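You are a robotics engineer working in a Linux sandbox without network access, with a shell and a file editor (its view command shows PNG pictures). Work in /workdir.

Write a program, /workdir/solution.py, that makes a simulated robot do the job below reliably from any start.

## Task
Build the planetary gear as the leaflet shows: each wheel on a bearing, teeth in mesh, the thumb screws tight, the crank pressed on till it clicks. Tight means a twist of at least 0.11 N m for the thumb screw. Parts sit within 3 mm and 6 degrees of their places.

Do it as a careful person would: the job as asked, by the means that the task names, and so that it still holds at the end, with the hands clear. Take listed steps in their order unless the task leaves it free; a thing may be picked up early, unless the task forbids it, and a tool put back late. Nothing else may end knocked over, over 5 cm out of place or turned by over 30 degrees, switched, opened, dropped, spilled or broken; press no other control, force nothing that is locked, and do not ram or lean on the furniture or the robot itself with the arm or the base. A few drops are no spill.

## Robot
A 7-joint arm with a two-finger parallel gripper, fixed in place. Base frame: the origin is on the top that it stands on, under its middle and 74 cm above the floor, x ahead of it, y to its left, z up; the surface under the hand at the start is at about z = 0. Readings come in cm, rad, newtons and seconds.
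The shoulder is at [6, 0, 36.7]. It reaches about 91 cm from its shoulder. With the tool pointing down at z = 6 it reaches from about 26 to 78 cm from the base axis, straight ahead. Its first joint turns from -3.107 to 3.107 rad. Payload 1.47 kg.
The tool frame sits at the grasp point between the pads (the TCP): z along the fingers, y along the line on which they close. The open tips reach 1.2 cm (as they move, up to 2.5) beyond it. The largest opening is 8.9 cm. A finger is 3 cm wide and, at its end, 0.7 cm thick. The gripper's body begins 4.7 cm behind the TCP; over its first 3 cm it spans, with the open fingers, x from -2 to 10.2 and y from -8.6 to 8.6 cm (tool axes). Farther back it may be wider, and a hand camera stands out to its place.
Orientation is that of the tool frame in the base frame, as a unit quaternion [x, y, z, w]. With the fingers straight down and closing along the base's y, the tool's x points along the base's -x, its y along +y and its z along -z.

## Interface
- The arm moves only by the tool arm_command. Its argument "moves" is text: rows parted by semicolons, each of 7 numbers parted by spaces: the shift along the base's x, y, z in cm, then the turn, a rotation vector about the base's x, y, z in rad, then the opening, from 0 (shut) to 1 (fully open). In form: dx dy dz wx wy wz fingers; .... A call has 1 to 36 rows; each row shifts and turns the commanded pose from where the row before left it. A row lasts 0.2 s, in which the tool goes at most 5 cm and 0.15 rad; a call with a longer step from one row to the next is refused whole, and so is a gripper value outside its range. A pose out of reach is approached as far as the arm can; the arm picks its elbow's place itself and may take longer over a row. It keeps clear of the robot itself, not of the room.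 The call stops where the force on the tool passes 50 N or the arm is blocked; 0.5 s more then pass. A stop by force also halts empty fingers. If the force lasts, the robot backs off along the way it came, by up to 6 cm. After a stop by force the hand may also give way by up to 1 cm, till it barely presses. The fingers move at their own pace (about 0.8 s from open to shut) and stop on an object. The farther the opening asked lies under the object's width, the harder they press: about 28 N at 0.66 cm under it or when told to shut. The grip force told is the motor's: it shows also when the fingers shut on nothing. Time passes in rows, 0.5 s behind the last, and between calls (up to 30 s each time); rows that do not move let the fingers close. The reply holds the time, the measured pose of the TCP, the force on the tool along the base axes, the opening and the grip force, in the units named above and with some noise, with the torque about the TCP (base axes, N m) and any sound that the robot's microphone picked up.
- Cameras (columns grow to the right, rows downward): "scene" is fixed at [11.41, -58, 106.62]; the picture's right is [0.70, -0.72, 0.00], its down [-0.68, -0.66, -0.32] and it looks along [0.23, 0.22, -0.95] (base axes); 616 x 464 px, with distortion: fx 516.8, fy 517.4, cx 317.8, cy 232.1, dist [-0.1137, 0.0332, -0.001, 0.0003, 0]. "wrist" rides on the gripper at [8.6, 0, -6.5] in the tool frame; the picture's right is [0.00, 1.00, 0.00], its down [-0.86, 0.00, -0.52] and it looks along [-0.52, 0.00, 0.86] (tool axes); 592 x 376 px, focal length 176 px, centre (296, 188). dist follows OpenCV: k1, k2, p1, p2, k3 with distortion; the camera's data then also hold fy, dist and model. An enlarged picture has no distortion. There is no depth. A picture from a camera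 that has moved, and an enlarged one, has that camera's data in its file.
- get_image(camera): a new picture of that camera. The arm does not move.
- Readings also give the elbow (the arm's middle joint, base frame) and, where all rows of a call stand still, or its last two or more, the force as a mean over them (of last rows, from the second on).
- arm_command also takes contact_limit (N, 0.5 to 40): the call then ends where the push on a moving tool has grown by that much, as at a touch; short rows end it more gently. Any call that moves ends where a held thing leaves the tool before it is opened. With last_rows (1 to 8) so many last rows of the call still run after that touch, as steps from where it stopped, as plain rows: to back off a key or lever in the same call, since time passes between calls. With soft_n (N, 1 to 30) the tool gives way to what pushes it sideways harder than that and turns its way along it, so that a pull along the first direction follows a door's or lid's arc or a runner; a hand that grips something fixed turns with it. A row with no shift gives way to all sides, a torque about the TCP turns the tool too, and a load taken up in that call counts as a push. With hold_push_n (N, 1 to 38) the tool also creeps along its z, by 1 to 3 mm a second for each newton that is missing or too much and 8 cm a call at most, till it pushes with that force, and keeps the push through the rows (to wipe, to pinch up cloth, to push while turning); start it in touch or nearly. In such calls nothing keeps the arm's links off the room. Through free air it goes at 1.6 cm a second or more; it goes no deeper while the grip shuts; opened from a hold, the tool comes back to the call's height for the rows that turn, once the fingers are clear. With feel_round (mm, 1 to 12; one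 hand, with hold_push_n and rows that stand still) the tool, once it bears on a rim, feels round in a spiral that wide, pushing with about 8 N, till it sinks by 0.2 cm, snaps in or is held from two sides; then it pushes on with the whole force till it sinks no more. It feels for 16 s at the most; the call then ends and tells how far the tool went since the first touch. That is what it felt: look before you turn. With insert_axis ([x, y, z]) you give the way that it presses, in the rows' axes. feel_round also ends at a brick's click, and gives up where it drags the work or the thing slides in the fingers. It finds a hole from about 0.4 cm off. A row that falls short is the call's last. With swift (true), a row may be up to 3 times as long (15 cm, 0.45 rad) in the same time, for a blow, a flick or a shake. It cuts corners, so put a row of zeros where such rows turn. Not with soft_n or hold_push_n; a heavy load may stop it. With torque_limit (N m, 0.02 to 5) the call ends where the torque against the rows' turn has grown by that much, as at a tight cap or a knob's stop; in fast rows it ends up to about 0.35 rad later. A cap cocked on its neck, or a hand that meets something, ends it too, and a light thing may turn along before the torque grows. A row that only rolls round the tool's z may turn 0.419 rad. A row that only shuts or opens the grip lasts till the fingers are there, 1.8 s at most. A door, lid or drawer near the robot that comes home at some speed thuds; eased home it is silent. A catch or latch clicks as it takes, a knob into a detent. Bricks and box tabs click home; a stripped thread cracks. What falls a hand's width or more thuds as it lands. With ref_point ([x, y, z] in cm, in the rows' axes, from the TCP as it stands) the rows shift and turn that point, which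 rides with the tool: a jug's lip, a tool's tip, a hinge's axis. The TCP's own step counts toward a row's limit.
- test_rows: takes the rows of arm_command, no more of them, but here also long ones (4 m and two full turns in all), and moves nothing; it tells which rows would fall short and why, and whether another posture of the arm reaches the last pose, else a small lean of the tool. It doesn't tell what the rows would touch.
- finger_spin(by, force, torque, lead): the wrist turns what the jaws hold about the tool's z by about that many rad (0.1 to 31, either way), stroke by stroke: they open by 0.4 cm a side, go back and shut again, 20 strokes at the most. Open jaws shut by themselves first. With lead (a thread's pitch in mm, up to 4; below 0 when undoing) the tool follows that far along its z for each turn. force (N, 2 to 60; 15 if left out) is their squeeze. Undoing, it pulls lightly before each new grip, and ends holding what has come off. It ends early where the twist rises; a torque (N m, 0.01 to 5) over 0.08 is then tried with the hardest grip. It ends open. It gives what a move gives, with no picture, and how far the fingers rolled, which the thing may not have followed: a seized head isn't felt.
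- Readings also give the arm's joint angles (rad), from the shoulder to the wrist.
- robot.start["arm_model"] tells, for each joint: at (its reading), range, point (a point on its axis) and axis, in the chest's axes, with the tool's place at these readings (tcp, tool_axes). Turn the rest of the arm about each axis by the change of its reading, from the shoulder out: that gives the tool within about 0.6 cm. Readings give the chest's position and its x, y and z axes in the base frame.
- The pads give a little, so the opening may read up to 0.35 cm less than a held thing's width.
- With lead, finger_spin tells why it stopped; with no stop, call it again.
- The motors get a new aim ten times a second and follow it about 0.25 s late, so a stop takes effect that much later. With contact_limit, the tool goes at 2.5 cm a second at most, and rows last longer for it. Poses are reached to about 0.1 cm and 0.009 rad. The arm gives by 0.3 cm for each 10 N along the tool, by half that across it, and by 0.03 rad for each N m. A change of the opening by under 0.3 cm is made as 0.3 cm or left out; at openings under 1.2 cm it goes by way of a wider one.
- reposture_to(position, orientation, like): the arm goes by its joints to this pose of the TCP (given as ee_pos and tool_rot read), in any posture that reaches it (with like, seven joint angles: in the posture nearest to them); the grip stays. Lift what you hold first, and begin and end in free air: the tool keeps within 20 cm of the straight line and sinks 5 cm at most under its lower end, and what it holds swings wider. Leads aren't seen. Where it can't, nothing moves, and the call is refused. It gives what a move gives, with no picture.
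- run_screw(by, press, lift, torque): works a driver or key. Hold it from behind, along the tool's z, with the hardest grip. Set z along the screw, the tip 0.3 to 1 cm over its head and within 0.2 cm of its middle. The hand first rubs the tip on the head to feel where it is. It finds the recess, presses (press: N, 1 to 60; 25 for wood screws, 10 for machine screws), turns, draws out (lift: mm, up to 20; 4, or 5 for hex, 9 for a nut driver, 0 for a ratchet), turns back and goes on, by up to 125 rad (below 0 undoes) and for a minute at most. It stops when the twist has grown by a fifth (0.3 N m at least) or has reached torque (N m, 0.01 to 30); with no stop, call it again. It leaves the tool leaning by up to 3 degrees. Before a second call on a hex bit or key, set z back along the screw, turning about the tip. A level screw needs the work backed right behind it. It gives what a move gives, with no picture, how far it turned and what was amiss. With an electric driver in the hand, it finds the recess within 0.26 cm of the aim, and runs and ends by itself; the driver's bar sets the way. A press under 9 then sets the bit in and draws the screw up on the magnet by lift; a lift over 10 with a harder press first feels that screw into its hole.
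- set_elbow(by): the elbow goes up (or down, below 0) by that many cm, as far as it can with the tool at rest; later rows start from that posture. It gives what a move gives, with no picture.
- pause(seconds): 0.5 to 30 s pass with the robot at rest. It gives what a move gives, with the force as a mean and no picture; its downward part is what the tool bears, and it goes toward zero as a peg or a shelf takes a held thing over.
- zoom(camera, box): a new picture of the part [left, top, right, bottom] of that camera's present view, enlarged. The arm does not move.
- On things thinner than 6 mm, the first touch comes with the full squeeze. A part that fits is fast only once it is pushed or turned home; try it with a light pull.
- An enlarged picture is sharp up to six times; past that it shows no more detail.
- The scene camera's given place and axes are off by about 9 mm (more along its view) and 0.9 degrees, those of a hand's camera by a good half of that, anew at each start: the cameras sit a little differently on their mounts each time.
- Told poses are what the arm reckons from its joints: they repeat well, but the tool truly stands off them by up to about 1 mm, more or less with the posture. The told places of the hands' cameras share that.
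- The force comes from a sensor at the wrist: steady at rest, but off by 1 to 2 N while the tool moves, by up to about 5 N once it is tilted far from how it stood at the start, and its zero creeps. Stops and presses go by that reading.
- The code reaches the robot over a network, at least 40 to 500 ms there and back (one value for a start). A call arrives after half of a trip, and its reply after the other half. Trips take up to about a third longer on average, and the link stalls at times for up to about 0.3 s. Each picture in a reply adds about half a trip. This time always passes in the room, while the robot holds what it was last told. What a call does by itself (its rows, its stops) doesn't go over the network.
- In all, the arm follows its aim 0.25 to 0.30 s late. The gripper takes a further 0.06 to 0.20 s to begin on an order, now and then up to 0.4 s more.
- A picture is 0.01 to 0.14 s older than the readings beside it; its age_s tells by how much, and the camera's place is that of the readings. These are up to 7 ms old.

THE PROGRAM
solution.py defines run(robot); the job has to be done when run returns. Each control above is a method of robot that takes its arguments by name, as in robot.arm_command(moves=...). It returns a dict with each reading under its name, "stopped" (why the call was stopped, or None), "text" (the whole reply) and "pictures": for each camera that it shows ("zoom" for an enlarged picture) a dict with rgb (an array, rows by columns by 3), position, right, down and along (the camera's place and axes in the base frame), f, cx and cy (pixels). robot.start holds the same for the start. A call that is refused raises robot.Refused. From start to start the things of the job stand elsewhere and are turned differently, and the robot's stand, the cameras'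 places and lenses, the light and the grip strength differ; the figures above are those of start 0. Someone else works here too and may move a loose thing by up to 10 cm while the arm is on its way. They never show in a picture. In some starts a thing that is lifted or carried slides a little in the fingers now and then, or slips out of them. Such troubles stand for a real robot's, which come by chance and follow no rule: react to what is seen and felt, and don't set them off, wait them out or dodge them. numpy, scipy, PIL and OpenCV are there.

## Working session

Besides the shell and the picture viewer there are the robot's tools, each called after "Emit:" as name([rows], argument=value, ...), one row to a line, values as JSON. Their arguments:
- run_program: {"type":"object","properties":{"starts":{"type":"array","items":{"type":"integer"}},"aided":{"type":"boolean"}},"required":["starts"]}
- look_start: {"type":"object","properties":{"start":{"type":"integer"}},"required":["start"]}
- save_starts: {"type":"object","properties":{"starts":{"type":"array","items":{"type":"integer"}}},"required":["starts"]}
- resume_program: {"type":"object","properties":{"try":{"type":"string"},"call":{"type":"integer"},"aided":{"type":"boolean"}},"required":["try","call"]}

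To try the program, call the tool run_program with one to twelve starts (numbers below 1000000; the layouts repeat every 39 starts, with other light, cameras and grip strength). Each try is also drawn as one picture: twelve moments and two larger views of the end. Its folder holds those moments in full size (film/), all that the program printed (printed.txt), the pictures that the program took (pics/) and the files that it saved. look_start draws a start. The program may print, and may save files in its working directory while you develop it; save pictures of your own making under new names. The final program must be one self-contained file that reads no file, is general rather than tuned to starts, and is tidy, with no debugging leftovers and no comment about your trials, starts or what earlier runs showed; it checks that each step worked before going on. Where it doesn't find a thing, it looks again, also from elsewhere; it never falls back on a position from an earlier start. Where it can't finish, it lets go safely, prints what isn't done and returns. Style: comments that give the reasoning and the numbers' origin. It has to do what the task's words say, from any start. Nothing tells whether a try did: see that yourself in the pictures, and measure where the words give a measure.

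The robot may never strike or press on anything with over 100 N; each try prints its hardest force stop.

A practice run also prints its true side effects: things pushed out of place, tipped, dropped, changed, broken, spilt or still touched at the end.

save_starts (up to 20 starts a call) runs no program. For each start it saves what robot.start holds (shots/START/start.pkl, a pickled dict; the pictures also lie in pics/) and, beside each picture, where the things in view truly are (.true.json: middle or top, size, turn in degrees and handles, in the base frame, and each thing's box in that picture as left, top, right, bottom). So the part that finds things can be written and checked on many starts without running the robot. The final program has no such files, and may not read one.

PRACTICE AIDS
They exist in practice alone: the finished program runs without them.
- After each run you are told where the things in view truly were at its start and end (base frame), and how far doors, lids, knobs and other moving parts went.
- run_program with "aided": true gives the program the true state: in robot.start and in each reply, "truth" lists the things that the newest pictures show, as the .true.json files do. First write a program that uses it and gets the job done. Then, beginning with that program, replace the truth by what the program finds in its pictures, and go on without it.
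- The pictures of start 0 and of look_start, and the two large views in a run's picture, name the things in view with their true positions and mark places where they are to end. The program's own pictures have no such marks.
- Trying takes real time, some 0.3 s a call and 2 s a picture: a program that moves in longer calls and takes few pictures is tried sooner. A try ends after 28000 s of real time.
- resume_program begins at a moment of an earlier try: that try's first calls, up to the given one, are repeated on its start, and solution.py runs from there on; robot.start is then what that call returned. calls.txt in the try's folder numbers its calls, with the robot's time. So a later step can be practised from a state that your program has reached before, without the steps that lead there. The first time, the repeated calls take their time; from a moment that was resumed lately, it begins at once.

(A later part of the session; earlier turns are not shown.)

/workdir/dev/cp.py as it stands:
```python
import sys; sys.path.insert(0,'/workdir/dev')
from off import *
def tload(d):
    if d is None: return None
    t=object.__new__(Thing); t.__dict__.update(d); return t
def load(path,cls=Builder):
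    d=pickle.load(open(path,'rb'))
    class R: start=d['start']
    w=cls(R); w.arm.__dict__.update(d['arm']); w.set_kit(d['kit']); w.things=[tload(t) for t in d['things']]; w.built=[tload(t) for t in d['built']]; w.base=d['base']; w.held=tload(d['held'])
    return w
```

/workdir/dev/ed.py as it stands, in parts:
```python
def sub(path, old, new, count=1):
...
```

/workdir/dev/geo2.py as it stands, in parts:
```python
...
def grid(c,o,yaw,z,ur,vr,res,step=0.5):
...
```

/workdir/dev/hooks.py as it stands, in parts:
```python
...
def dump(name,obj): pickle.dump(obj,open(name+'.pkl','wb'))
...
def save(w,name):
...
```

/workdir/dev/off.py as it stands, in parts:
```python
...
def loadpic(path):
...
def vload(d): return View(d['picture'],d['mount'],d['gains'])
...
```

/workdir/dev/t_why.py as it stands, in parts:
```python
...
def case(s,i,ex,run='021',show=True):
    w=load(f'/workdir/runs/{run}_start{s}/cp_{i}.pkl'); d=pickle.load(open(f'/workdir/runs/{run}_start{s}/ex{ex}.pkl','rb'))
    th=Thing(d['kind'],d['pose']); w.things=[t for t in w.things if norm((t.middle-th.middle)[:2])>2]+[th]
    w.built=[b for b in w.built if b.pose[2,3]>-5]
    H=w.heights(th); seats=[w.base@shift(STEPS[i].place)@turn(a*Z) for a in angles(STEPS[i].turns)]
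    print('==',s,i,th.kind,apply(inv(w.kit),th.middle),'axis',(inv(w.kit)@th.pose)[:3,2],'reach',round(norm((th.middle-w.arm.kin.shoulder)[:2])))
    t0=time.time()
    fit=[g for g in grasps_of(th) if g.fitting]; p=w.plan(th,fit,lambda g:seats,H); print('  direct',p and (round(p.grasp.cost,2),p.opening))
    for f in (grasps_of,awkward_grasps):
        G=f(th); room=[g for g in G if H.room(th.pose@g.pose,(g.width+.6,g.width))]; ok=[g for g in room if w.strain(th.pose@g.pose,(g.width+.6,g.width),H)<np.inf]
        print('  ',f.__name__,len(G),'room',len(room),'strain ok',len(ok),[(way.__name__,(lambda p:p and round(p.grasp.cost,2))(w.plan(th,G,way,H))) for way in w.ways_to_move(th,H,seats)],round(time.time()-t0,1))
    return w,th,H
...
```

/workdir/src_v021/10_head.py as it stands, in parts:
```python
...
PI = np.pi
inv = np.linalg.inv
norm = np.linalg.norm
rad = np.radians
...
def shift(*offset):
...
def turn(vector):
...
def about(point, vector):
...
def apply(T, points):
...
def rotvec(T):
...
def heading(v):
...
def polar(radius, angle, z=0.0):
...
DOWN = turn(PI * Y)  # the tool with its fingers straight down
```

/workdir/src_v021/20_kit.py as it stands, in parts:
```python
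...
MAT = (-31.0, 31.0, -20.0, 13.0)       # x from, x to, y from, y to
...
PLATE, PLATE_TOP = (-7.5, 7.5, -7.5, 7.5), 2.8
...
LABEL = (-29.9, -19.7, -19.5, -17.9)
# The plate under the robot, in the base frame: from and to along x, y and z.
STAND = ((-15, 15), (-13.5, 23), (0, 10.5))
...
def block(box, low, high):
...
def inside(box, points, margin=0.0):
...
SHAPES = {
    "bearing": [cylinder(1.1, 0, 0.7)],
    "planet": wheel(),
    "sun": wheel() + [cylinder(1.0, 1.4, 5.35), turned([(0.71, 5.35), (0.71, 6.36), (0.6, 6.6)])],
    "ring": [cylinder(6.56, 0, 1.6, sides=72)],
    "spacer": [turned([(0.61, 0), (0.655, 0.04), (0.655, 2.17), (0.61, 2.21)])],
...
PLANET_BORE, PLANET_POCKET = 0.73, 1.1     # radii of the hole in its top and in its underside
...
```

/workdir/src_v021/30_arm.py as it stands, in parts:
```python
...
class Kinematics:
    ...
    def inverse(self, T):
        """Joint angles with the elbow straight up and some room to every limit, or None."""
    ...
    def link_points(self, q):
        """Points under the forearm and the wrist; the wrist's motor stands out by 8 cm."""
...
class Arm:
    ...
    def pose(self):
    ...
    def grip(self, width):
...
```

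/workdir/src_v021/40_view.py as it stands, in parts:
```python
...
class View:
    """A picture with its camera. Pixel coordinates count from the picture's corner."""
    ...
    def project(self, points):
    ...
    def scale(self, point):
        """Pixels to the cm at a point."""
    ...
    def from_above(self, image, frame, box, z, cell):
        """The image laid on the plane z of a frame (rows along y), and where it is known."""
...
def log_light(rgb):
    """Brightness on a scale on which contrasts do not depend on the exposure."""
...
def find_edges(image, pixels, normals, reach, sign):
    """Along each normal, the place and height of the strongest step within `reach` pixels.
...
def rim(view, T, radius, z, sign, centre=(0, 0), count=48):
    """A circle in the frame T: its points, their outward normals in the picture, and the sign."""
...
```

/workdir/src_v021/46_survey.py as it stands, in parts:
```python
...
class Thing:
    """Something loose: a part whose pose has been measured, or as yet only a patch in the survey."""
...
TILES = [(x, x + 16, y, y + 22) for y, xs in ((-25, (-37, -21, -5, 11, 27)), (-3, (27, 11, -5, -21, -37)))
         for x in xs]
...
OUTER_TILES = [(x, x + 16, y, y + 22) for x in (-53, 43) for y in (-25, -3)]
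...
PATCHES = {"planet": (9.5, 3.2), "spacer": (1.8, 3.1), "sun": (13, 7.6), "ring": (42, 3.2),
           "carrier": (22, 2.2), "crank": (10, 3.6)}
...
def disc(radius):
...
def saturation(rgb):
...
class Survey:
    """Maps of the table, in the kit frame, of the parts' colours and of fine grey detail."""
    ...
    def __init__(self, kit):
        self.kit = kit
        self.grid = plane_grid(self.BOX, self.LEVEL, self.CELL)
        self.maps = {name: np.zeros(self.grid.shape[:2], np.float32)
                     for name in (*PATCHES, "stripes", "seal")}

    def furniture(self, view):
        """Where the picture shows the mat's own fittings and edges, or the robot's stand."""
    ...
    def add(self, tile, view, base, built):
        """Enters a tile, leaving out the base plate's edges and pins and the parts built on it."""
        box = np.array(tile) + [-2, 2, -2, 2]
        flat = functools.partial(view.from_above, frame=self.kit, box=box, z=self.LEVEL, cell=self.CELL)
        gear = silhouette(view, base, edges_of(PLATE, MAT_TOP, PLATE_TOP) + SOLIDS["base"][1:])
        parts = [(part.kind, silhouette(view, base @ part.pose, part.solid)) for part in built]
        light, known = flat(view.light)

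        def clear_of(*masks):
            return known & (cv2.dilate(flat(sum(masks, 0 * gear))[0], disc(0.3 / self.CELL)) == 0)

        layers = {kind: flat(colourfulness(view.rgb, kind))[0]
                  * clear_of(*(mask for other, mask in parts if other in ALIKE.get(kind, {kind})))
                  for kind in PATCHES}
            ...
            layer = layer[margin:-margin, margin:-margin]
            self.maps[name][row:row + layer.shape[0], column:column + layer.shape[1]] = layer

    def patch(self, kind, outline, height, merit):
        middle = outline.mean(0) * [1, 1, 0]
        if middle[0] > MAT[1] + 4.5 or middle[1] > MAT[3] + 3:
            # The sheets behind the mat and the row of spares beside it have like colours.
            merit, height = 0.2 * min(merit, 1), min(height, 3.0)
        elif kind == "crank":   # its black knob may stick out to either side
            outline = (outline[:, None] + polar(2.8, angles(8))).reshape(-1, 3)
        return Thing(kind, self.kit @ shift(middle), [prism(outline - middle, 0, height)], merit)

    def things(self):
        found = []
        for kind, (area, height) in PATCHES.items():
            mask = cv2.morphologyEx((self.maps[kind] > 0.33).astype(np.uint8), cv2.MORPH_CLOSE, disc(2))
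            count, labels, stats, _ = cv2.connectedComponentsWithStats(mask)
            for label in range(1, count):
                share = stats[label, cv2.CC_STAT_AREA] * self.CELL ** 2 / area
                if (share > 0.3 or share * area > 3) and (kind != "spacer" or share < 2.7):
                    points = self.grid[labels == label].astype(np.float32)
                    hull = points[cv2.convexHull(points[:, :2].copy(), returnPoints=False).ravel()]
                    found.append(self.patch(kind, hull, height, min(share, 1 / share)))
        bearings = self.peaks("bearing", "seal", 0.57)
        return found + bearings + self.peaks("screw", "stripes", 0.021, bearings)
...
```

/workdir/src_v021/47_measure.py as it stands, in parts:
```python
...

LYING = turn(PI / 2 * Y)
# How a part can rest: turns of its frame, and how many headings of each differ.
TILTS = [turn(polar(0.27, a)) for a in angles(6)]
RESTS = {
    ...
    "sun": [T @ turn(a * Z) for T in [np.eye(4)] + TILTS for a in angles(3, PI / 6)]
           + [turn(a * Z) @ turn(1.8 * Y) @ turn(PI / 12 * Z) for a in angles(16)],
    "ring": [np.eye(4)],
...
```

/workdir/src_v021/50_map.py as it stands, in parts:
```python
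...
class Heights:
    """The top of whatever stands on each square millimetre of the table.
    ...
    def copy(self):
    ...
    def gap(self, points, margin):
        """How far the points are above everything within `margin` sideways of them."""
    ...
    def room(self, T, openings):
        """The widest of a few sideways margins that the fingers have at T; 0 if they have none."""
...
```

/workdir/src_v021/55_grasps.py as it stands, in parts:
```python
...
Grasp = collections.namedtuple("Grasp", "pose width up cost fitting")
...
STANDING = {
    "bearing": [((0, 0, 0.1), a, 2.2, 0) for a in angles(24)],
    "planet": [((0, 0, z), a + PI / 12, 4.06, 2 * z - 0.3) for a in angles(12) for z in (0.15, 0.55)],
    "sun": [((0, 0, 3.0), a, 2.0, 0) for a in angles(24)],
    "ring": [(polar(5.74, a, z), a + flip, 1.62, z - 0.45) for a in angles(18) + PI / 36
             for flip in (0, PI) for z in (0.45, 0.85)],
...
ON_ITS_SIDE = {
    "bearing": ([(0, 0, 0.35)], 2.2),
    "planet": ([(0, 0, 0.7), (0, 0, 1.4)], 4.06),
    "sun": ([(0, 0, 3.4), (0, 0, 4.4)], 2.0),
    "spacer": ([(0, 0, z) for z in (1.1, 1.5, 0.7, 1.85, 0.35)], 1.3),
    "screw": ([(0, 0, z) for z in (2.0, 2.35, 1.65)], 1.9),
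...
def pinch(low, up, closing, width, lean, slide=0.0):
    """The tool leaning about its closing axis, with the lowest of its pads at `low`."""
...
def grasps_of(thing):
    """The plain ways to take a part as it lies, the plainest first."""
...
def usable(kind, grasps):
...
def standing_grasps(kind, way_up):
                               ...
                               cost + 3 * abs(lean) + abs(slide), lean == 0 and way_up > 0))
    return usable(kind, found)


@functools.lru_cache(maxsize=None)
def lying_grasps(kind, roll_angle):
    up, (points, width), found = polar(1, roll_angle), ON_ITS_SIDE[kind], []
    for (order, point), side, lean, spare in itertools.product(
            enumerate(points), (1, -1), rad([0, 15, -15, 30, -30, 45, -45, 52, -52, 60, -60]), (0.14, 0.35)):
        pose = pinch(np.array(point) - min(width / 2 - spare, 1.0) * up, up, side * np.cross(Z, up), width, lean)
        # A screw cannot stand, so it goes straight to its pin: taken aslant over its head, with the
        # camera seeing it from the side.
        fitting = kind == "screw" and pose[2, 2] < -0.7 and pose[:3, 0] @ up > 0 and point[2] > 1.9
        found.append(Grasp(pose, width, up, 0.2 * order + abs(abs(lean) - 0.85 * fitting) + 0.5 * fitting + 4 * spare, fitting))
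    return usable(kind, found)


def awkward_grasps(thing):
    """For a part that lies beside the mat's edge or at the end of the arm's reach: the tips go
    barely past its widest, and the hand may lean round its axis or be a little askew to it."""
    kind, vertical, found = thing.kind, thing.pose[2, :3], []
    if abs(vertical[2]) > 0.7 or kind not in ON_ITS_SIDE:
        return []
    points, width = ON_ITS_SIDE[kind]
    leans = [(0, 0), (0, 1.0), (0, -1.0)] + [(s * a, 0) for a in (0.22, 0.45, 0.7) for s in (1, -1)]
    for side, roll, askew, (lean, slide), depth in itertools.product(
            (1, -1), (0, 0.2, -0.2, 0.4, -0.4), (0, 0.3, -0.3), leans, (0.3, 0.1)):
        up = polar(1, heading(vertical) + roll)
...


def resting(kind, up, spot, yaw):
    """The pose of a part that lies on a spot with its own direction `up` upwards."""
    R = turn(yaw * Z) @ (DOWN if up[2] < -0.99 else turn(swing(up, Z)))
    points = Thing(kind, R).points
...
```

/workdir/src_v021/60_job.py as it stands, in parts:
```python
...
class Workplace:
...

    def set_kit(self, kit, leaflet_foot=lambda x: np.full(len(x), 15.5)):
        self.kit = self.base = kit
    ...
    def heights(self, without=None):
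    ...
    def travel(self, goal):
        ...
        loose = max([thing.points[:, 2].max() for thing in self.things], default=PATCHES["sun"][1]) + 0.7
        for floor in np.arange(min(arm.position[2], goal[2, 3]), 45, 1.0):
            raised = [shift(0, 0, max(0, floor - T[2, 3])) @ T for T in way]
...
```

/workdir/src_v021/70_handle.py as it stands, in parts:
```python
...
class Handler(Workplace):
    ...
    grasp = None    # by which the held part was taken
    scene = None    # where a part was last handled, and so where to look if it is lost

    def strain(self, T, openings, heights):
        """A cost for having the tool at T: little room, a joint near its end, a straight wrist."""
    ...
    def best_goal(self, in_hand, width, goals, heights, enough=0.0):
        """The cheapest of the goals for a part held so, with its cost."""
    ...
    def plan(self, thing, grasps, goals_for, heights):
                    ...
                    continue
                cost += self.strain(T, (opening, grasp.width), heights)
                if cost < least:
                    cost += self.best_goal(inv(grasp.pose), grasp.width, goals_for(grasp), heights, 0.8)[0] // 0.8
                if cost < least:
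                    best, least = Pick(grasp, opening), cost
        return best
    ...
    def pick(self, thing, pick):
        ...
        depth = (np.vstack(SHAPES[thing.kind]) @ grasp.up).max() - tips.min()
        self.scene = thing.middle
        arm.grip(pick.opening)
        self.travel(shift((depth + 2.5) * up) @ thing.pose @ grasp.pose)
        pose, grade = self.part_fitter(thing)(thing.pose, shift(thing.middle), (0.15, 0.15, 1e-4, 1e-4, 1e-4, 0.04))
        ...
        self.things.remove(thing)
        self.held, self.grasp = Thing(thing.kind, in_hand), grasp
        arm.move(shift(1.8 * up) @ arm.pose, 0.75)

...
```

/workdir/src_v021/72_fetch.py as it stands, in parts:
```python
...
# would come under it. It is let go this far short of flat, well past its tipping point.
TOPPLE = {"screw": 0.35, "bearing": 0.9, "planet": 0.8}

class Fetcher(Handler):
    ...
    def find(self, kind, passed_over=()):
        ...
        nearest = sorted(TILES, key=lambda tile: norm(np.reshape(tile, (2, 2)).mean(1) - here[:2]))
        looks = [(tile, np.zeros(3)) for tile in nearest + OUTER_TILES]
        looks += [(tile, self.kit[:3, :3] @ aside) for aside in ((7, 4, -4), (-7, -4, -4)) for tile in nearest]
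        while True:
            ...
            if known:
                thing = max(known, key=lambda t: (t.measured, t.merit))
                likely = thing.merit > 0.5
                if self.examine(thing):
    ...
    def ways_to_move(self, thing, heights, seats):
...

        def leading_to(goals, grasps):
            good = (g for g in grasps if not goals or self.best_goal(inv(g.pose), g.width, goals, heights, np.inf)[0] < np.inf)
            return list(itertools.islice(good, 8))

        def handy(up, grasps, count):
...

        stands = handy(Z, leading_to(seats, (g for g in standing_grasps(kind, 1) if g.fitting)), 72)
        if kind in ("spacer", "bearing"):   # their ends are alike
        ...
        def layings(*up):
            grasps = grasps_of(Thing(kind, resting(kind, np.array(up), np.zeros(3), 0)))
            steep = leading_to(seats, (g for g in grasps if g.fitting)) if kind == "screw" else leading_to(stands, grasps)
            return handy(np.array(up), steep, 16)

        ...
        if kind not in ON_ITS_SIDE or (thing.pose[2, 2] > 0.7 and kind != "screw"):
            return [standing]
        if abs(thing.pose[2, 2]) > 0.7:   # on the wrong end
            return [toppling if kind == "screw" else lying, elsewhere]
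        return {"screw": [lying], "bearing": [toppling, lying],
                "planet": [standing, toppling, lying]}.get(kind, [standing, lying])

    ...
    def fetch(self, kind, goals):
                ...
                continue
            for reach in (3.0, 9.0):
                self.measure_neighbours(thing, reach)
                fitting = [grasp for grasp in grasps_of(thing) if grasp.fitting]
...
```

```bash
cd /workdir; python3 - <<'E'
import sys; sys.path.insert(0,'dev')
from ed import *
sub('src/46_survey.py','''                     for name in (*PATCHES, "stripes", "seal")}
''','''                     for name in (*PATCHES, "stripes", "seal")}
        self.foot = np.full(self.grid.shape[1], LEAFLET_FOOT[0])   # y of the leaflets' lower edge
''')
sub('src/46_survey.py','''            self.maps[name][row:row + layer.shape[0], column:column + layer.shape[1]] = layer
''','''            self.maps[name][row:row + layer.shape[0], column:column + layer.shape[1]] = layer
        if tile[3] > LEAFLET_FOOT[0]:
            self.foot[column:column + layer.shape[1]] = self.first_line(view, tile)

    def first_line(self, view, tile):
        """For each column of a tile, the y at which the bare table behind the mat ends at a line
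        that is longer than any small part. The leaflets stand up to 10 degrees askew."""
        box, half = (tile[0] - 3, tile[1] + 3, LEAFLET_FOOT[0] - 1, LEAFLET_FOOT[1]), int(3 / self.CELL)
        light, known = view.from_above(view.light, self.kit, box, 0, self.CELL)
        steps = abs(np.gradient(cv2.GaussianBlur(light, (0, 0), 1.2), axis=0))
        marked = cv2.dilate(((steps > 0.012) | ~known).astype(np.float32), np.ones((3, 1)))
        lined = np.zeros(light.shape, bool)
        for rise in np.arange(-0.18, 0.19, 0.03) * half:
            line = cv2.line(np.zeros((2 * half + 1,) * 2, np.float32), (0, int(half - rise)), (2 * half, int(half + rise)), 1)
            lined |= cv2.filter2D(marked, -1, line / line.sum()) > 0.8
        lined[-1] = True
        return np.maximum(box[2] + self.CELL * lined.argmax(0)[half:-half], LEAFLET_FOOT[0])

    def leaflet_foot(self, x):
        """The foot at each x; the leaflets' corners and leaning sides count for what is beside them."""
        columns = self.grid[0, ::4, 0]
        return (self.foot[::4] + 1.5 * np.maximum(abs(x[:, None] - columns) - 3, 0)).min(1)
''')
sub('src/20_kit.py','''# The plate under the robot''','''LEAFLET_FOOT = (15.5, 23.0)            # the leaflets stand no nearer; farther off they do not hinder
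# The plate under the robot''')
sub('src/60_job.py','np.full(len(x), 15.5)','np.full(len(x), LEAFLET_FOOT[0])')
E
./build.sh; cat > dev/t_leaf.py <<'E'
import sys,re; sys.path.insert(0,'/workdir/dev')
from cp import *
def survey_views(run):
    L=open(run+'/log.txt').read().split('# survey 10')[0]; ns=[int(m) for m in re.findall(r'^(\d+) zoom',L,re.M)][-10:]
    w=load(run+'/cp_0.pkl'); return w,[View(loadpic(f'{run}/pics/{n:03d}_zoom'),w.arm.mount,w.arm.gains) for n in ns]
if __name__=='__main__':
  rows=[]
  for run in sorted(glob.glob('/workdir/runs/02[01]_start*')):
    try: w,views=survey_views(run)
    except Exception as e: print(run,e); continue
    S=Survey(w.kit); out=np.zeros((120,720,3),np.uint8)
    for b,v in list(zip(TILES,views))[5:]:
        c=int((b[0]-S.BOX[0])/S.CELL); f=S.first_line(v,b); S.foot[c:c+len(f)]=f
        im,kn=v.from_above(v.rgb,w.kit,(b[0],b[1],11,26),0,0.125)
        x0=int((b[0]+45)*8); out[:,x0:x0+128]=np.clip(im*kn[...,None],0,255).astype(np.uint8)
    x=np.arange(720)/8-45; y=S.leaflet_foot(x); out[((y-11)*8).astype(int),np.arange(720)]=(255,0,0)
    rows.append(out[::-1,60:].copy())
  rows+=[0*rows[0]]*(-len(rows)%3); n=len(rows)//3
  Image.fromarray(np.hstack([np.vstack(rows[i*n:i*n+n]) for i in range(3)])).save('v/a.png')
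E
python3 dev/t_leaf.py
```

```text
/workdir/runs/020_start1 [Errno 2] No such file or directory: '/workdir/runs/020_start1/pics/029_zoom.json'
/workdir/runs/020_start11 [Errno 2] No such file or directory: '/workdir/runs/020_start11/pics/034_zoom.json'
/workdir/runs/020_start14 [Errno 2] No such file or directory: '/workdir/runs/020_start14/pics/031_zoom.json'
/workdir/runs/020_start42 [Errno 2] No such file or directory: '/workdir/runs/020_start42/pics/034_zoom.json'
/workdir/runs/020_start43 [Errno 2] No such file or directory: '/workdir/runs/020_start43/pics/027_zoom.json'
/workdir/runs/020_start47 [Errno 2] No such file or directory: '/workdir/runs/020_start47/pics/034_zoom.json'
/workdir/runs/020_start48 [Errno 2] No such file or directory: '/workdir/runs/020_start48/pics/033_zoom.json'
/workdir/runs/020_start49 [Errno 2] No such file or directory: '/workdir/runs/020_start49/pics/034_zoom.json'
/workdir/runs/020_start5 [Errno 2] No such file or directory: '/workdir/runs/020_start5/pics/031_zoom.json'
/workdir/runs/020_start57 [Errno 2] No such file or directory: '/workdir/runs/020_start57/pics/027_zoom.json'
/workdir/runs/020_start7 [Errno 2] No such file or directory: '/workdir/runs/020_start7/pics/035_zoom.json'
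/workdir/runs/020_start84 [Errno 2] No such file or directory: '/workdir/runs/020_start84/pics/029_zoom.json'
/workdir/runs/021_start0 [Errno 2] No such file or directory: '/workdir/runs/021_start0/pics/033_zoom.json'
/workdir/runs/021_start11 [Errno 2] No such file or directory: '/workdir/runs/021_start11/pics/034_zoom.json'
/workdir/runs/021_start12 [Errno 2] No such file or directory: '/workdir/runs/021_start12/pics/029_zoom.json'
/workdir/runs/021_start15 [Errno 2] No such file or directory: '/workdir/runs/021_start15/pics/027_zoom.json'
/workdir/runs/021_start16 [Errno 2] No such file or directory: '/workdir/runs/021_start16/pics/034_zoom.json'
/workdir/runs/021_start17 [Errno 2] No such file or directory: '/workdir/runs/021_start17/pics/027_zoom.json'
/workdir/runs/021_start18 [Errno 2] No such file or directory: '/workdir/runs/021_start18/pics/027_zoom.json'
/workdir/runs/021_start19 [Errno 2] No such file or directory: '/workdir/runs/021_start19/pics/029_zoom.json'
/workdir/runs/021_start2 [Errno 2] No such file or directory: '/workdir/runs/021_start2/pics/027_zoom.json'
/workdir/runs/021_start6 [Errno 2] No such file or directory: '/workdir/runs/021_start6/pics/030_zoom.json'
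/workdir/runs/021_start8 [Errno 2] No such file or directory: '/workdir/runs/021_start8/pics/035_zoom.json'
/workdir/runs/021_start9 [Errno 2] No such file or directory: '/workdir/runs/021_start9/pics/029_zoom.json'Traceback (most recent call last):
  File "/workdir/dev/t_leaf.py", line 18, in <module>
    rows+=[0*rows[0]]*(-len(rows)%3); n=len(rows)//3
             ~~~~^^^
IndexError: list index out of range
```

View /workdir/v/a.png

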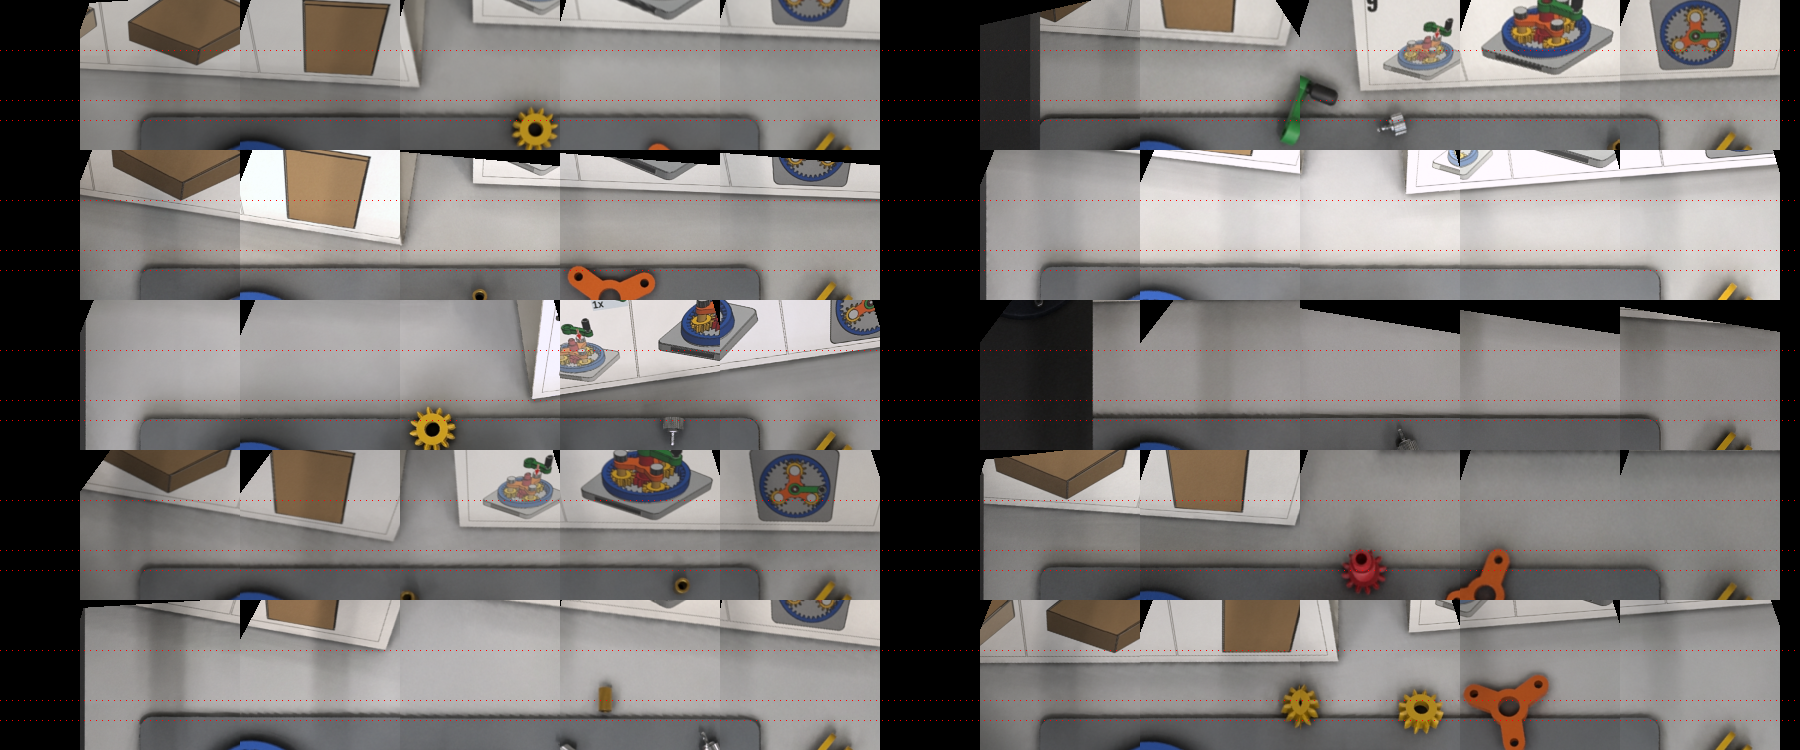

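```bash
cd /workdir; sed -i "s|ns=\[int(m) for m in re.findall(r'^(\\\\d+) zoom',L,re.M)\]\[-10:\]|k=len(re.findall(r'^(\\\\d+) zoom',L,re.M)); ns=sorted(int(os.path.basename(f).split('_')[0]) for f in glob.glob(run+'/pics/*_zoom.png'))[k-10:k]|; s/^import sys,re/import sys,re,os/" dev/t_leaf.py; python3 dev/t_leaf.py
```

```text
(no output)
```

View /workdir/v/a.png

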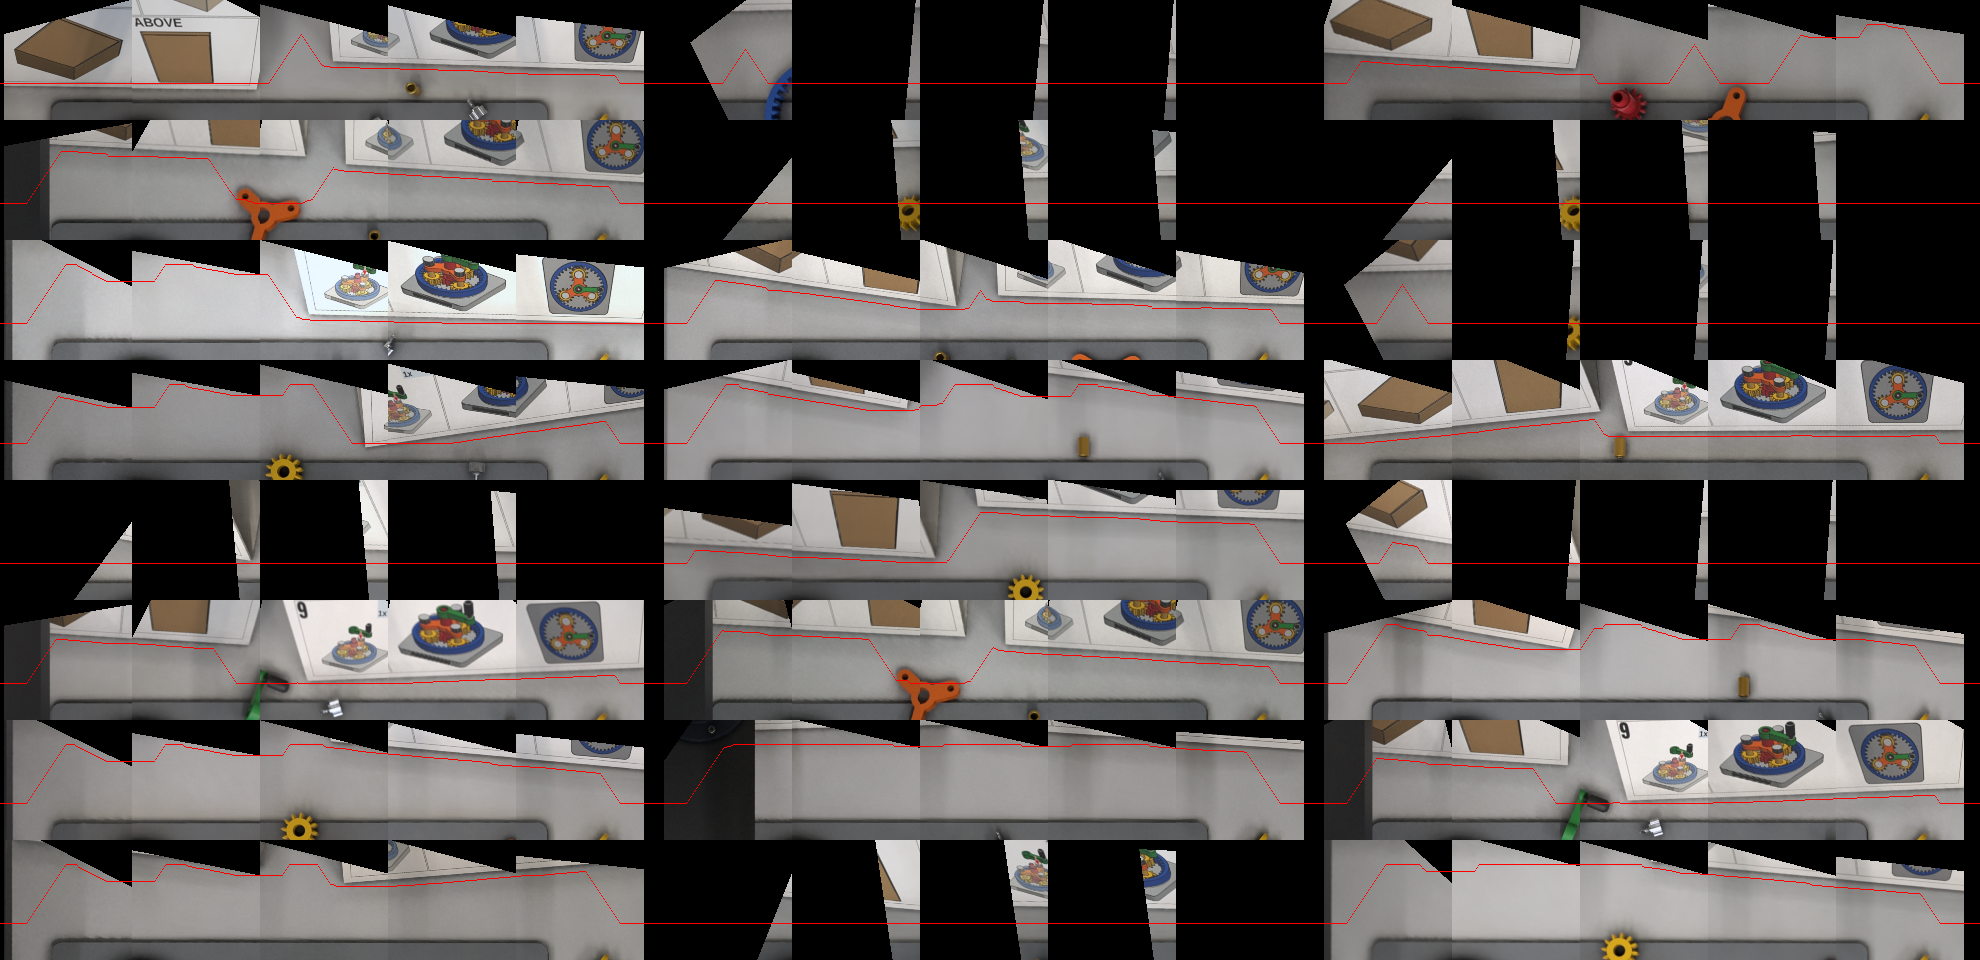

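```bash
cd /workdir; python3 - <<'E'
import sys; sys.path.insert(0,'dev')
from ed import *
sub('src/46_survey.py','''        light, known = view.from_above(view.light, self.kit, box, 0, self.CELL)
        steps = abs(np.gradient(cv2.GaussianBlur(light, (0, 0), 1.2), axis=0))
''','''        rgb, known = view.from_above(view.rgb, self.kit, box, 0, self.CELL)
        steps = abs(np.gradient(cv2.GaussianBlur(log_light(rgb), (0, 0), 1.2), axis=0))
        steps *= cv2.dilate(saturation(rgb), disc(0.5 / self.CELL)) < 0.4   # a leaflet's margin is white
''')
# grasps
sub('src/55_grasps.py','''    return usable(kind, found)


@functools.lru_cache(maxsize=None)
def lying_grasps''','''    return usable(kind, found)


@functools.lru_cache(maxsize=None)
def edge_grasps(kind, way_up):
    """For a standing part that is hemmed in: high up on it, with no more than an edge of the pads."""
    up, top, found = way_up * Z, np.vstack(SHAPES[kind])[:, 2].max(), []
    leans = [(0, 0.6), (0, 1.2), (0.15, -0.6), (0.35, 0.2), (0.6, 0), (0.9, 0)]
    turns = (0, PI / 24) if kind in ("bearing", "spacer", "screw") else (0,)
    for (low, angle, width, cost), more in itertools.product(STANDING[kind], turns):
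        low = np.array(low) + 0.22 * Z if way_up > 0 else np.r_[low[:2], top - 0.35]
        for lean, slide in [(0, 0), *leans, *-np.array(leans)]:
            found.append(Grasp(pinch(low, up, polar(1, angle + more), width, lean, slide), width, up,
                               cost + abs(lean) + abs(slide), False))
    return usable(kind, found)


@functools.lru_cache(maxsize=None)
def lying_grasps''')
sub('src/55_grasps.py','rad([0, 15, -15, 30, -30, 45, -45, 52, -52, 60, -60])','rad([0, 15, -15, 30, -30, 38, -38, 45, -45, 52, -52, 60, -60])')
sub('src/55_grasps.py','''    if abs(vertical[2]) > 0.7 or kind not in ON_ITS_SIDE:
        return []
''','''    if abs(vertical[2]) > 0.7:
        return edge_grasps(kind, np.sign(vertical[2]))
    if kind not in ON_ITS_SIDE:
        return []
''')
sub('src/55_grasps.py','''    leans = [(0, 0), (0, 1.0), (0, -1.0)] + [(s * a, 0) for a in (0.22, 0.45, 0.7) for s in (1, -1)]
    for side, roll, askew, (lean, slide), depth in itertools.product(
            (1, -1), (0, 0.2, -0.2, 0.4, -0.4), (0, 0.3, -0.3), leans, (0.3, 0.1)):''','''    leans = [(0, 0.5), (0, 1.0), (0.22, 0), (0.22, 0.9), (0.45, 0), (0.45, 0.5), (0.7, 0)]
    for side, roll, askew, (lean, slide), depth in itertools.product(
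            (1, -1), (0, 0.2, -0.2, 0.4, -0.4), (0, 0.3, -0.3), [(0, 0), *leans, *-np.array(leans)], (0.3, 0.1)):''')
sub('src/55_grasps.py','''    R = turn(yaw * Z) @ (DOWN if''','''    if kind == "sun" and abs(up[2]) < 0.7:   # its shaft sinks till the end of it bears
        up = polar(np.sin(SUN_LEAN), heading(up), np.cos(SUN_LEAN))
    R = turn(yaw * Z) @ (DOWN if''')
sub('src/47_measure.py','LYING = turn(PI / 2 * Y)\n','LYING = turn(PI / 2 * Y)\nSUN_LEAN = 1.83   # of its axis from the vertical, when it has fallen over\n')
sub('src/47_measure.py','turn(1.8 * Y)','turn(SUN_LEAN * Y)')
sub('src/72_fetch.py','TOPPLE = {"screw": 0.35, "bearing": 0.9, "planet": 0.8}','TOPPLE = {"screw": 0.35, "bearing": 0.9, "planet": 0.8, "sun": 0.25}')
sub('src/72_fetch.py','''        def leading_to(goals, grasps):
            good = (g for g in grasps if not goals or self.best_goal(inv(g.pose), g.width, goals, heights, np.inf)[0] < np.inf)
            return list(itertools.islice(good, 8))
''','''        def leading_to(goals_for, grasps):
            good = (g for g in grasps if self.best_goal(inv(g.pose), g.width, goals_for(g), heights, np.inf)[0] < np.inf)
            return list(itertools.islice(good, 8))

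        def fitting(grasps):
            grasps = [grasp for grasp in grasps if grasp.fitting]
            return leading_to(lambda grasp: seats, grasps) if seats else grasps[:8]
''')
sub('src/72_fetch.py','leading_to(seats, (g for g in standing_grasps(kind, 1) if g.fitting))','fitting(standing_grasps(kind, 1))')
sub('src/72_fetch.py','''            steep = leading_to(seats, (g for g in grasps if g.fitting)) if kind == "screw" else leading_to(stands, grasps)
''','''            steep = fitting(grasps) if kind == "screw" else leading_to(toppling if kind in TOPPLE else standing, grasps)
''')
sub('src/72_fetch.py','''            return [standing]
        if abs(thing.pose[2, 2]) > 0.7:   # on the wrong end
            return [toppling if kind == "screw" else lying, elsewhere]
        return {"screw": [lying], "bearing": [toppling, lying],
                "planet": [standing, toppling, lying]}.get(kind, [standing, lying])''','''            return [standing]
        if abs(thing.pose[2, 2]) > 0.7:   # on the wrong end
            return [toppling if kind == "screw" else lying, elsewhere]
        return [standing] * (kind not in ("screw", "bearing")) + [toppling] * (kind in TOPPLE and kind != "screw") + [lying]''')
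# approach
sub('src/70_handle.py','''                cost += self.strain(T, (opening, grasp.width), heights)
''','''                cost += self.strain(T, (opening, grasp.width), heights)
                cost += 2 * sum(norm((T - tried)[:3, 3]) < 1 and norm(rotvec(T @ inv(tried))) < 0.3 for tried in self.failed)
                if cost < least and self.arm.kin.inverse(shift(5 * up) @ T) is None:
                    break
''')
sub('src/70_handle.py','''    scene = None    # where a part was last handled, and so where to look if it is lost
''','''    scene = None    # where a part was last handled, and so where to look if it is lost
    failed = ()     # poses of the tool at which a part could not be taken
''')
sub('src/70_handle.py','''        self.scene = thing.middle
        arm.grip(pick.opening)
''','''        failed, self.failed = self.failed, (*self.failed, thing.pose @ grasp.pose)
        self.scene = thing.middle
        arm.grip(pick.opening)
''')
sub('src/70_handle.py','''        self.held, self.grasp = Thing(thing.kind, in_hand), grasp
''','''        self.held, self.grasp, self.failed = Thing(thing.kind, in_hand), grasp, failed
''')
sub('src/60_job.py','goal[2, 3]), 45, 1.0)','goal[2, 3]), 55, 1.0)')
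sub('src/72_fetch.py','''        looks = [(tile, np.zeros(3)) for tile in nearest + OUTER_TILES]
''','''        outer = [tile for tile in OUTER_TILES   # but not those under the robot itself
                 if norm((apply(self.kit, block(tile, 0, 0).mean(0)) - self.arm.kin.shoulder)[:2]) > 25]
        looks = [(tile, np.zeros(3)) for tile in nearest + outer]
''')
sub('src/72_fetch.py','''                thing = max(known, key=lambda t: (t.measured, t.merit))
''','''                # What has fallen on the plate comes first, as it is in the way of the building.
                thing = max(known, key=lambda t: (t.merit > 0.5 and inside(PLATE, apply(inv(self.base), t.middle)),
                                                  t.measured, t.merit))
''')
sub('src/72_fetch.py','''            for reach in (3.0, 9.0):
''','''            if apply(inv(self.kit), thing.points)[:, 1].max() > MAT[3]:   # here the hand needs all the room there is
                self.fixed = Heights(self.kit, self.maps.leaflet_foot)
            for reach in (3.0, 9.0):
''')
E
./build.sh; python3 - <<'E'
import re
p='/workdir/dev/t_why.py'; s=open(p).read()
s=s.replace("    H=w.heights(th);","""    if apply(inv(w.kit),th.points)[:,1].max()>13:
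        from t_leaf import survey_views
        S=Survey(w.kit)
        for b,v in list(zip(TILES,survey_views(f'/workdir/runs/{run}_start{s}')[1]))[5:]:
            c=int((b[0]-S.BOX[0])/S.CELL); f=S.first_line(v,b); S.foot[c:c+len(f)]=f
        w.fixed=Heights(w.kit,S.leaflet_foot); print('foot',S.leaflet_foot(apply(inv(w.kit),th.middle)[0]+np.arange(-6,7,3.)))
    H=w.heights(th);""")
open(p,'w').write(s)
E
python3 dev/t_why.py
```

```text
Traceback (most recent call last):
  File "/workdir/dev/t_why.py", line 24, in <module>
    for c in (eval(sys.argv[1]) if len(sys.argv)>1 else CASES): case(*c)
                                                                ~~~~^^^^
  File "/workdir/dev/t_why.py", line 12, in case
    c=int((b[0]-S.BOX[0])/S.CELL); f=S.first_line(v,b); S.foot[c:c+len(f)]=f
                                     ~~~~~~~~~~~~^^^^^
  File "/workdir/sol.py", line 822, in first_line
    lined = np.zeros(light.shape, bool)
                     ^^^^^
NameError: name 'light' is not defined. Did you mean: 'list'?
```

```bash
cd /workdir; sed -i 's/lined = np.zeros(light.shape, bool)/lined = np.zeros(known.shape, bool)/' src/46_survey.py; ./build.sh; python3 dev/t_why.py
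```

```text
foot [17.562 17.562 15.625 15.5   15.5  ]
== 8 11 spacer [-0.195 14.512  0.734] axis [0.027 1.    0.   ] reach 39
  direct None
   grasps_of 260 room 1 strain ok 0 [('standing', None), ('lying', None)] 3.4
   awkward_grasps 920 room 4 strain ok 0 [('standing', None), ('lying', None)] 13.3
foot [18.25  18.117 16.5   16.375 16.375]
== 19 10 spacer [ 0.089 14.835  0.711] axis [ 0.012  1.    -0.   ] reach 48
  direct None
   grasps_of 260 room 2 strain ok 0 [('standing', None), ('lying', None)] 2.9
   awkward_grasps 920 room 9 strain ok 6 [('standing', None), ('lying', 1.33)] 35.1
== 6 11 spacer [-8.596  0.615  1.94 ] axis [-0. -0.  1.] reach 34
  direct None
   grasps_of 624 room 4 strain ok 0 [('standing', None)] 5.4
   awkward_grasps 1248 room 19 strain ok 0 [('standing', None)] 16.5
== 17 3 bearing [ 2.936 -3.641  3.069] axis [ 0. -0.  1.] reach 48
  direct None
   grasps_of 312 room 0 strain ok 0 [('standing', None)] 2.9
   awkward_grasps 624 room 148 strain ok 146 [('standing', 0)] 6.2
== 18 3 bearing [-1.312 -1.772  3.077] axis [-0.  0.  1.] reach 44
  direct None
   grasps_of 312 room 0 strain ok 0 [('standing', None)] 2.4
   awkward_grasps 624 room 0 strain ok 0 [('standing', None)] 6.7
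== 19 3 bearing [ 4.874 -0.066  3.07 ] axis [ 0. -0.  1.] reach 49
  direct None
   grasps_of 312 room 0 strain ok 0 [('standing', None)] 2.7
   awkward_grasps 624 room 174 strain ok 158 [('standing', 0)] 5.2
foot [22.    22.    22.938 22.938 22.938]
== 9 7 sun [-17.545  18.492   2.307] axis [ 0.662 -0.693 -0.286] reach 27
  direct None
   grasps_of 74 room 35 strain ok 23 [('standing', None), ('toppling', np.float64(1.02)), ('lying', np.float64(0.56))] 3.6
   awkward_grasps 326 room 264 strain ok 141 [('standing', None), ('toppling', np.float64(0.4)), ('lying', 0.2)] 12.1
== 12 7 sun [11.695  1.473  3.009] axis [ 0.955 -0.244  0.169] reach 60
  direct None
   grasps_of 80 room 31 strain ok 6 [('standing', np.float64(1.28)), ('toppling', np.float64(1.02)), ('lying', np.float64(1.02))] 2.2
   awkward_grasps 338 room 164 strain ok 89 [('standing', None), ('toppling', np.float64(0.4)), ('lying', 0.0)] 9.4
== 0 7 sun [  8.731 -12.222   3.034] axis [-0.839 -0.47  -0.274] reach 54
  direct None
   grasps_of 74 room 34 strain ok 30 [('standing', None), ('toppling', None), ('lying', np.float64(0.82))] 3.1
   awkward_grasps 330 room 317 strain ok 238 [('standing', None), ('toppling', np.float64(0.4)), ('lying', np.float64(0.13))] 11.5
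== 19 6 planet [ 8.945 -0.168  2.741] axis [0.603 0.001 0.798] reach 53
  direct None
   grasps_of 312 room 141 strain ok 103 [('standing', 1.4)] 3.1
   awkward_grasps 312 room 159 strain ok 116 [('standing', 0.55)] 5.3
```

```bash
cd /workdir; cat > dev/t_x.py <<'E'
from t_why import *
for c in ((6,11,803),(8,11,920)):
    w,th,H=case(*c)
    for g in grasps_of(th)+awkward_grasps(th):
        T=th.pose@g.pose
        if H.room(T,(g.width+.6,g.width)):
            q=w.arm.kin.inverse(T); K=inv(w.kit)@T
            print('x',K[:3,0],'z',K[:3,2],q, q is not None and round(H.gap(w.arm.kin.link_points(q),1.),1))
    print(w.arm.kin.range[6], apply(inv(w.kit),w.arm.kin.shoulder))
    for t in w.things:
        if norm((t.middle-th.middle)[:2])<14: print(t.kind,t.measured,round(t.merit,2),apply(inv(w.kit),t.middle))
E
cd dev; python3 t_x.py
```

```text
== 6 11 spacer [-8.596  0.615  1.94 ] axis [-0. -0.  1.] reach 34
  direct None
   grasps_of 624 room 4 strain ok 0 [('standing', None)] 5.3
   awkward_grasps 1248 room 19 strain ok 0 [('standing', None)] 15.3
x [ 0.677 -0.166  0.717] z [ 0.697 -0.171 -0.697] None False
x [0.697 0.015 0.717] z [ 0.717  0.015 -0.697] [-0.129  1.075  0.     2.848 -0.108 -1.576 -0.107] -33.8
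x [ 0.677 -0.166  0.717] z [ 0.697 -0.171 -0.697] None False
x [0.697 0.015 0.717] z [ 0.717  0.015 -0.697] [-0.129  1.057  0.     2.861 -0.109 -1.57  -0.107] -33.4
x [-0.983  0.108  0.149] z [-0.149  0.016 -0.989] None False
x [-0.989 -0.021  0.149] z [-0.149 -0.003 -0.989] None False
x [-0.977 -0.15   0.149] z [-0.148 -0.023 -0.989] None False
x [-0.971  0.238 -0.   ] z [ 0.  0. -1.] [-0.04   0.336  0.     2.726  0.002  0.08  -2.945] 6.9
x [-0.994  0.109 -0.   ] z [ 0.  0. -1.] None False
x [-1.    -0.022 -0.   ] z [ 0.  0. -1.] None False
x [-0.988 -0.152 -0.   ] z [ 0.  0. -1.] [-0.054  0.336  0.     2.725  0.001  0.081  2.932] 6.3
x [-0.934  0.103  0.343] z [-0.341  0.037 -0.939] None False
x [-0.939 -0.02   0.343] z [-0.343 -0.007 -0.939] None False
x [-0.928 -0.143  0.343] z [-0.339 -0.052 -0.939] None False
x [-0.983  0.108  0.149] z [-0.149  0.016 -0.989] None False
x [-0.989 -0.021  0.149] z [-0.149 -0.003 -0.989] None False
x [-0.977 -0.15   0.149] z [-0.148 -0.023 -0.989] None False
x [ 0.618 -0.068  0.783] z [ 0.779 -0.085 -0.622] None False
x [0.621 0.013 0.783] z [ 0.783  0.017 -0.622] None False
x [-0.971  0.238 -0.   ] z [ 0.  0. -1.] [-0.04   0.318  0.     2.73   0.002  0.094 -2.945] 7.3
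x [-0.994  0.109 -0.   ] z [ 0.  0. -1.] None False
x [-1.    -0.022 -0.   ] z [ 0.  0. -1.] None False
x [-0.988 -0.152 -0.   ] z [ 0.  0. -1.] [-0.054  0.318  0.     2.729  0.001  0.094  2.932] 6.7
[-3.054  3.054] [-42.4     2.211  36.782]
screw False 1.01 [3.188 0.375 1.4  ]
spacer True 1.0 [-8.596  0.615  1.94 ]
foot [17.562 17.562 15.625 15.5   15.5  ]
== 8 11 spacer [-0.195 14.512  0.734] axis [0.027 1.    0.   ] reach 39
  direct None
   grasps_of 260 room 1 strain ok 0 [('standing', None), ('lying', None)] 2.8
   awkward_grasps 920 room 4 strain ok 0 [('standing', None), ('lying', None)] 12.4
x [-0.026 -0.966  0.259] z [-0.007 -0.259 -0.966] [ 0.353  0.509  0.     2.375 -0.617  0.428  2.534] 0.5
x [-0.062  0.902  0.426] z [ 0.191  0.43  -0.882] None False
x [-0.145  0.905  0.401] z [ 0.362  0.425 -0.829] [0.242 0.47  0.    2.516 2.346 0.474 2.568] 4.6
x [0.099 0.858 0.504] z [ 0.48   0.403 -0.779] [0.242 0.471 0.    2.565 2.617 0.583 2.589] 3.9
x [-0.391  0.871  0.297] z [ 0.243  0.409 -0.879] [0.279 0.473 0.    2.474 2.052 0.377 2.611] 3.9
[-3.054  3.054] [-37.439   2.105  36.805]
planet False 0.01 [-3.719  1.531  1.6  ]
screw False 2.25 [11.562 10.688  1.4  ]
screw False 1.25 [ 9.375 15.875  1.4  ]
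screw False 1.17 [ 3.062 15.625  1.4  ]
screw False 0.2 [12.125 16.062  1.4  ]
screw False 0.2 [ 6.375 17.     1.4  ]
spacer True 1.0 [-0.195 14.512  0.734]
```

```bash
cd /workdir; cat > dev/t_x.py <<'E'
from cp import *
import os
def contrast(views,S):
    total=[]
    for view in views:
        from_above = apply(inv(S), view.eye)[2] > 0.7
        points, normals, _ = rim(view, S, *((PLANET_BORE, 1.4) if from_above else (PLANET_POCKET, 0)), 0)
        total.append(find_edges(view.light, view.project(apply(S, points)), normals, 3, 0)[1].mean())
    return sum(total)
ims=[];res=[]
for f in sorted(glob.glob('/workdir/runs/02[01]_start*/ex*.pkl')):
    d=pickle.load(open(f,'rb'))
    if d['kind']!='planet' or d['pose'] is None or abs(d['pose'][2,2])<.7: continue
    V=[vload(v) for v in d['views']]; T=d['pose']
    if T[2,2]<0: T=T@about((0,0,.7),PI*X)
    a,b=contrast(V,T),contrast(V,T@about((0,0,.7),PI*X)); res.append((a/b,f,V,T))
res.sort(key=first); print(np.round([r[0] for r in res],2))
pickle.dump([(r[0],r[1],r[3]) for r in res],open('/workdir/dev/planets.pkl','wb'))
sel=res[:14]+[r for r in res if 'start15/ex458' in r[1]]+res[-3:]
for r in sel:
    v=r[2][0]; c=v.project(apply(r[3],(0,0,1.4))).astype(int); s=int(2.3*v.scale(r[3][:3,3]))
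    im=cv2.resize(cv2.getRectSubPix(v.picture['rgb'],(2*s,2*s),tuple(map(float,c))),(300,300),interpolation=cv2.INTER_CUBIC)
    cv2.putText(im,f"{r[1].split('runs/')[1][2:-4]} {r[0]:.2f}",(2,14),0,.5,(255,255,255),1); ims.append(im)
ims+=[0*ims[0]]*(-len(ims)%6)
Image.fromarray(np.vstack([np.hstack(ims[i:i+6]) for i in range(0,len(ims),6)])).save('/workdir/v/a.png')
E
cd dev; python3 t_x.py
```

```text
[  0.46   0.83   0.83   0.84   0.88   0.92   1.     1.08   1.08   1.16   1.31   1.44   1.72   1.73   1.96  11.03  13.73  18.64  19.51  21.66  24.26  24.33  27.53  34.41
  34.5   35.7   36.4   37.14  37.26  38.59  39.03  39.1   39.41  39.89  40.29  41.02  42.95  43.57  47.9   48.36  49.17  49.24  49.42  50.57  51.5   51.61  52.72  53.26
  54.03  54.29  54.66  54.77  55.56  55.93  57.11  57.51  57.87  58.7   59.    60.36  62.03  62.4   63.04  63.9   64.18  64.38  65.18  65.27  68.07  68.08  68.93  69.82
  70.39  70.61  71.2   71.33  71.84  71.89  72.25  72.59  72.77  73.53  74.02  74.96  76.67  77.1   77.71  77.85  78.57  78.79  79.44  80.98  81.06  81.21  81.53  81.89
  83.26  83.33  85.    85.1   87.49  89.52  89.52  90.88  93.43  94.75  95.07  97.17  98.17  99.97 104.08 108.96 109.09 111.52 112.07 112.8  114.37 116.91 117.61 118.23
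 122.65 123.24 128.35 131.41 133.48 134.98 137.99 147.28 148.95 154.57 158.83 167.64 179.23 193.47]
```

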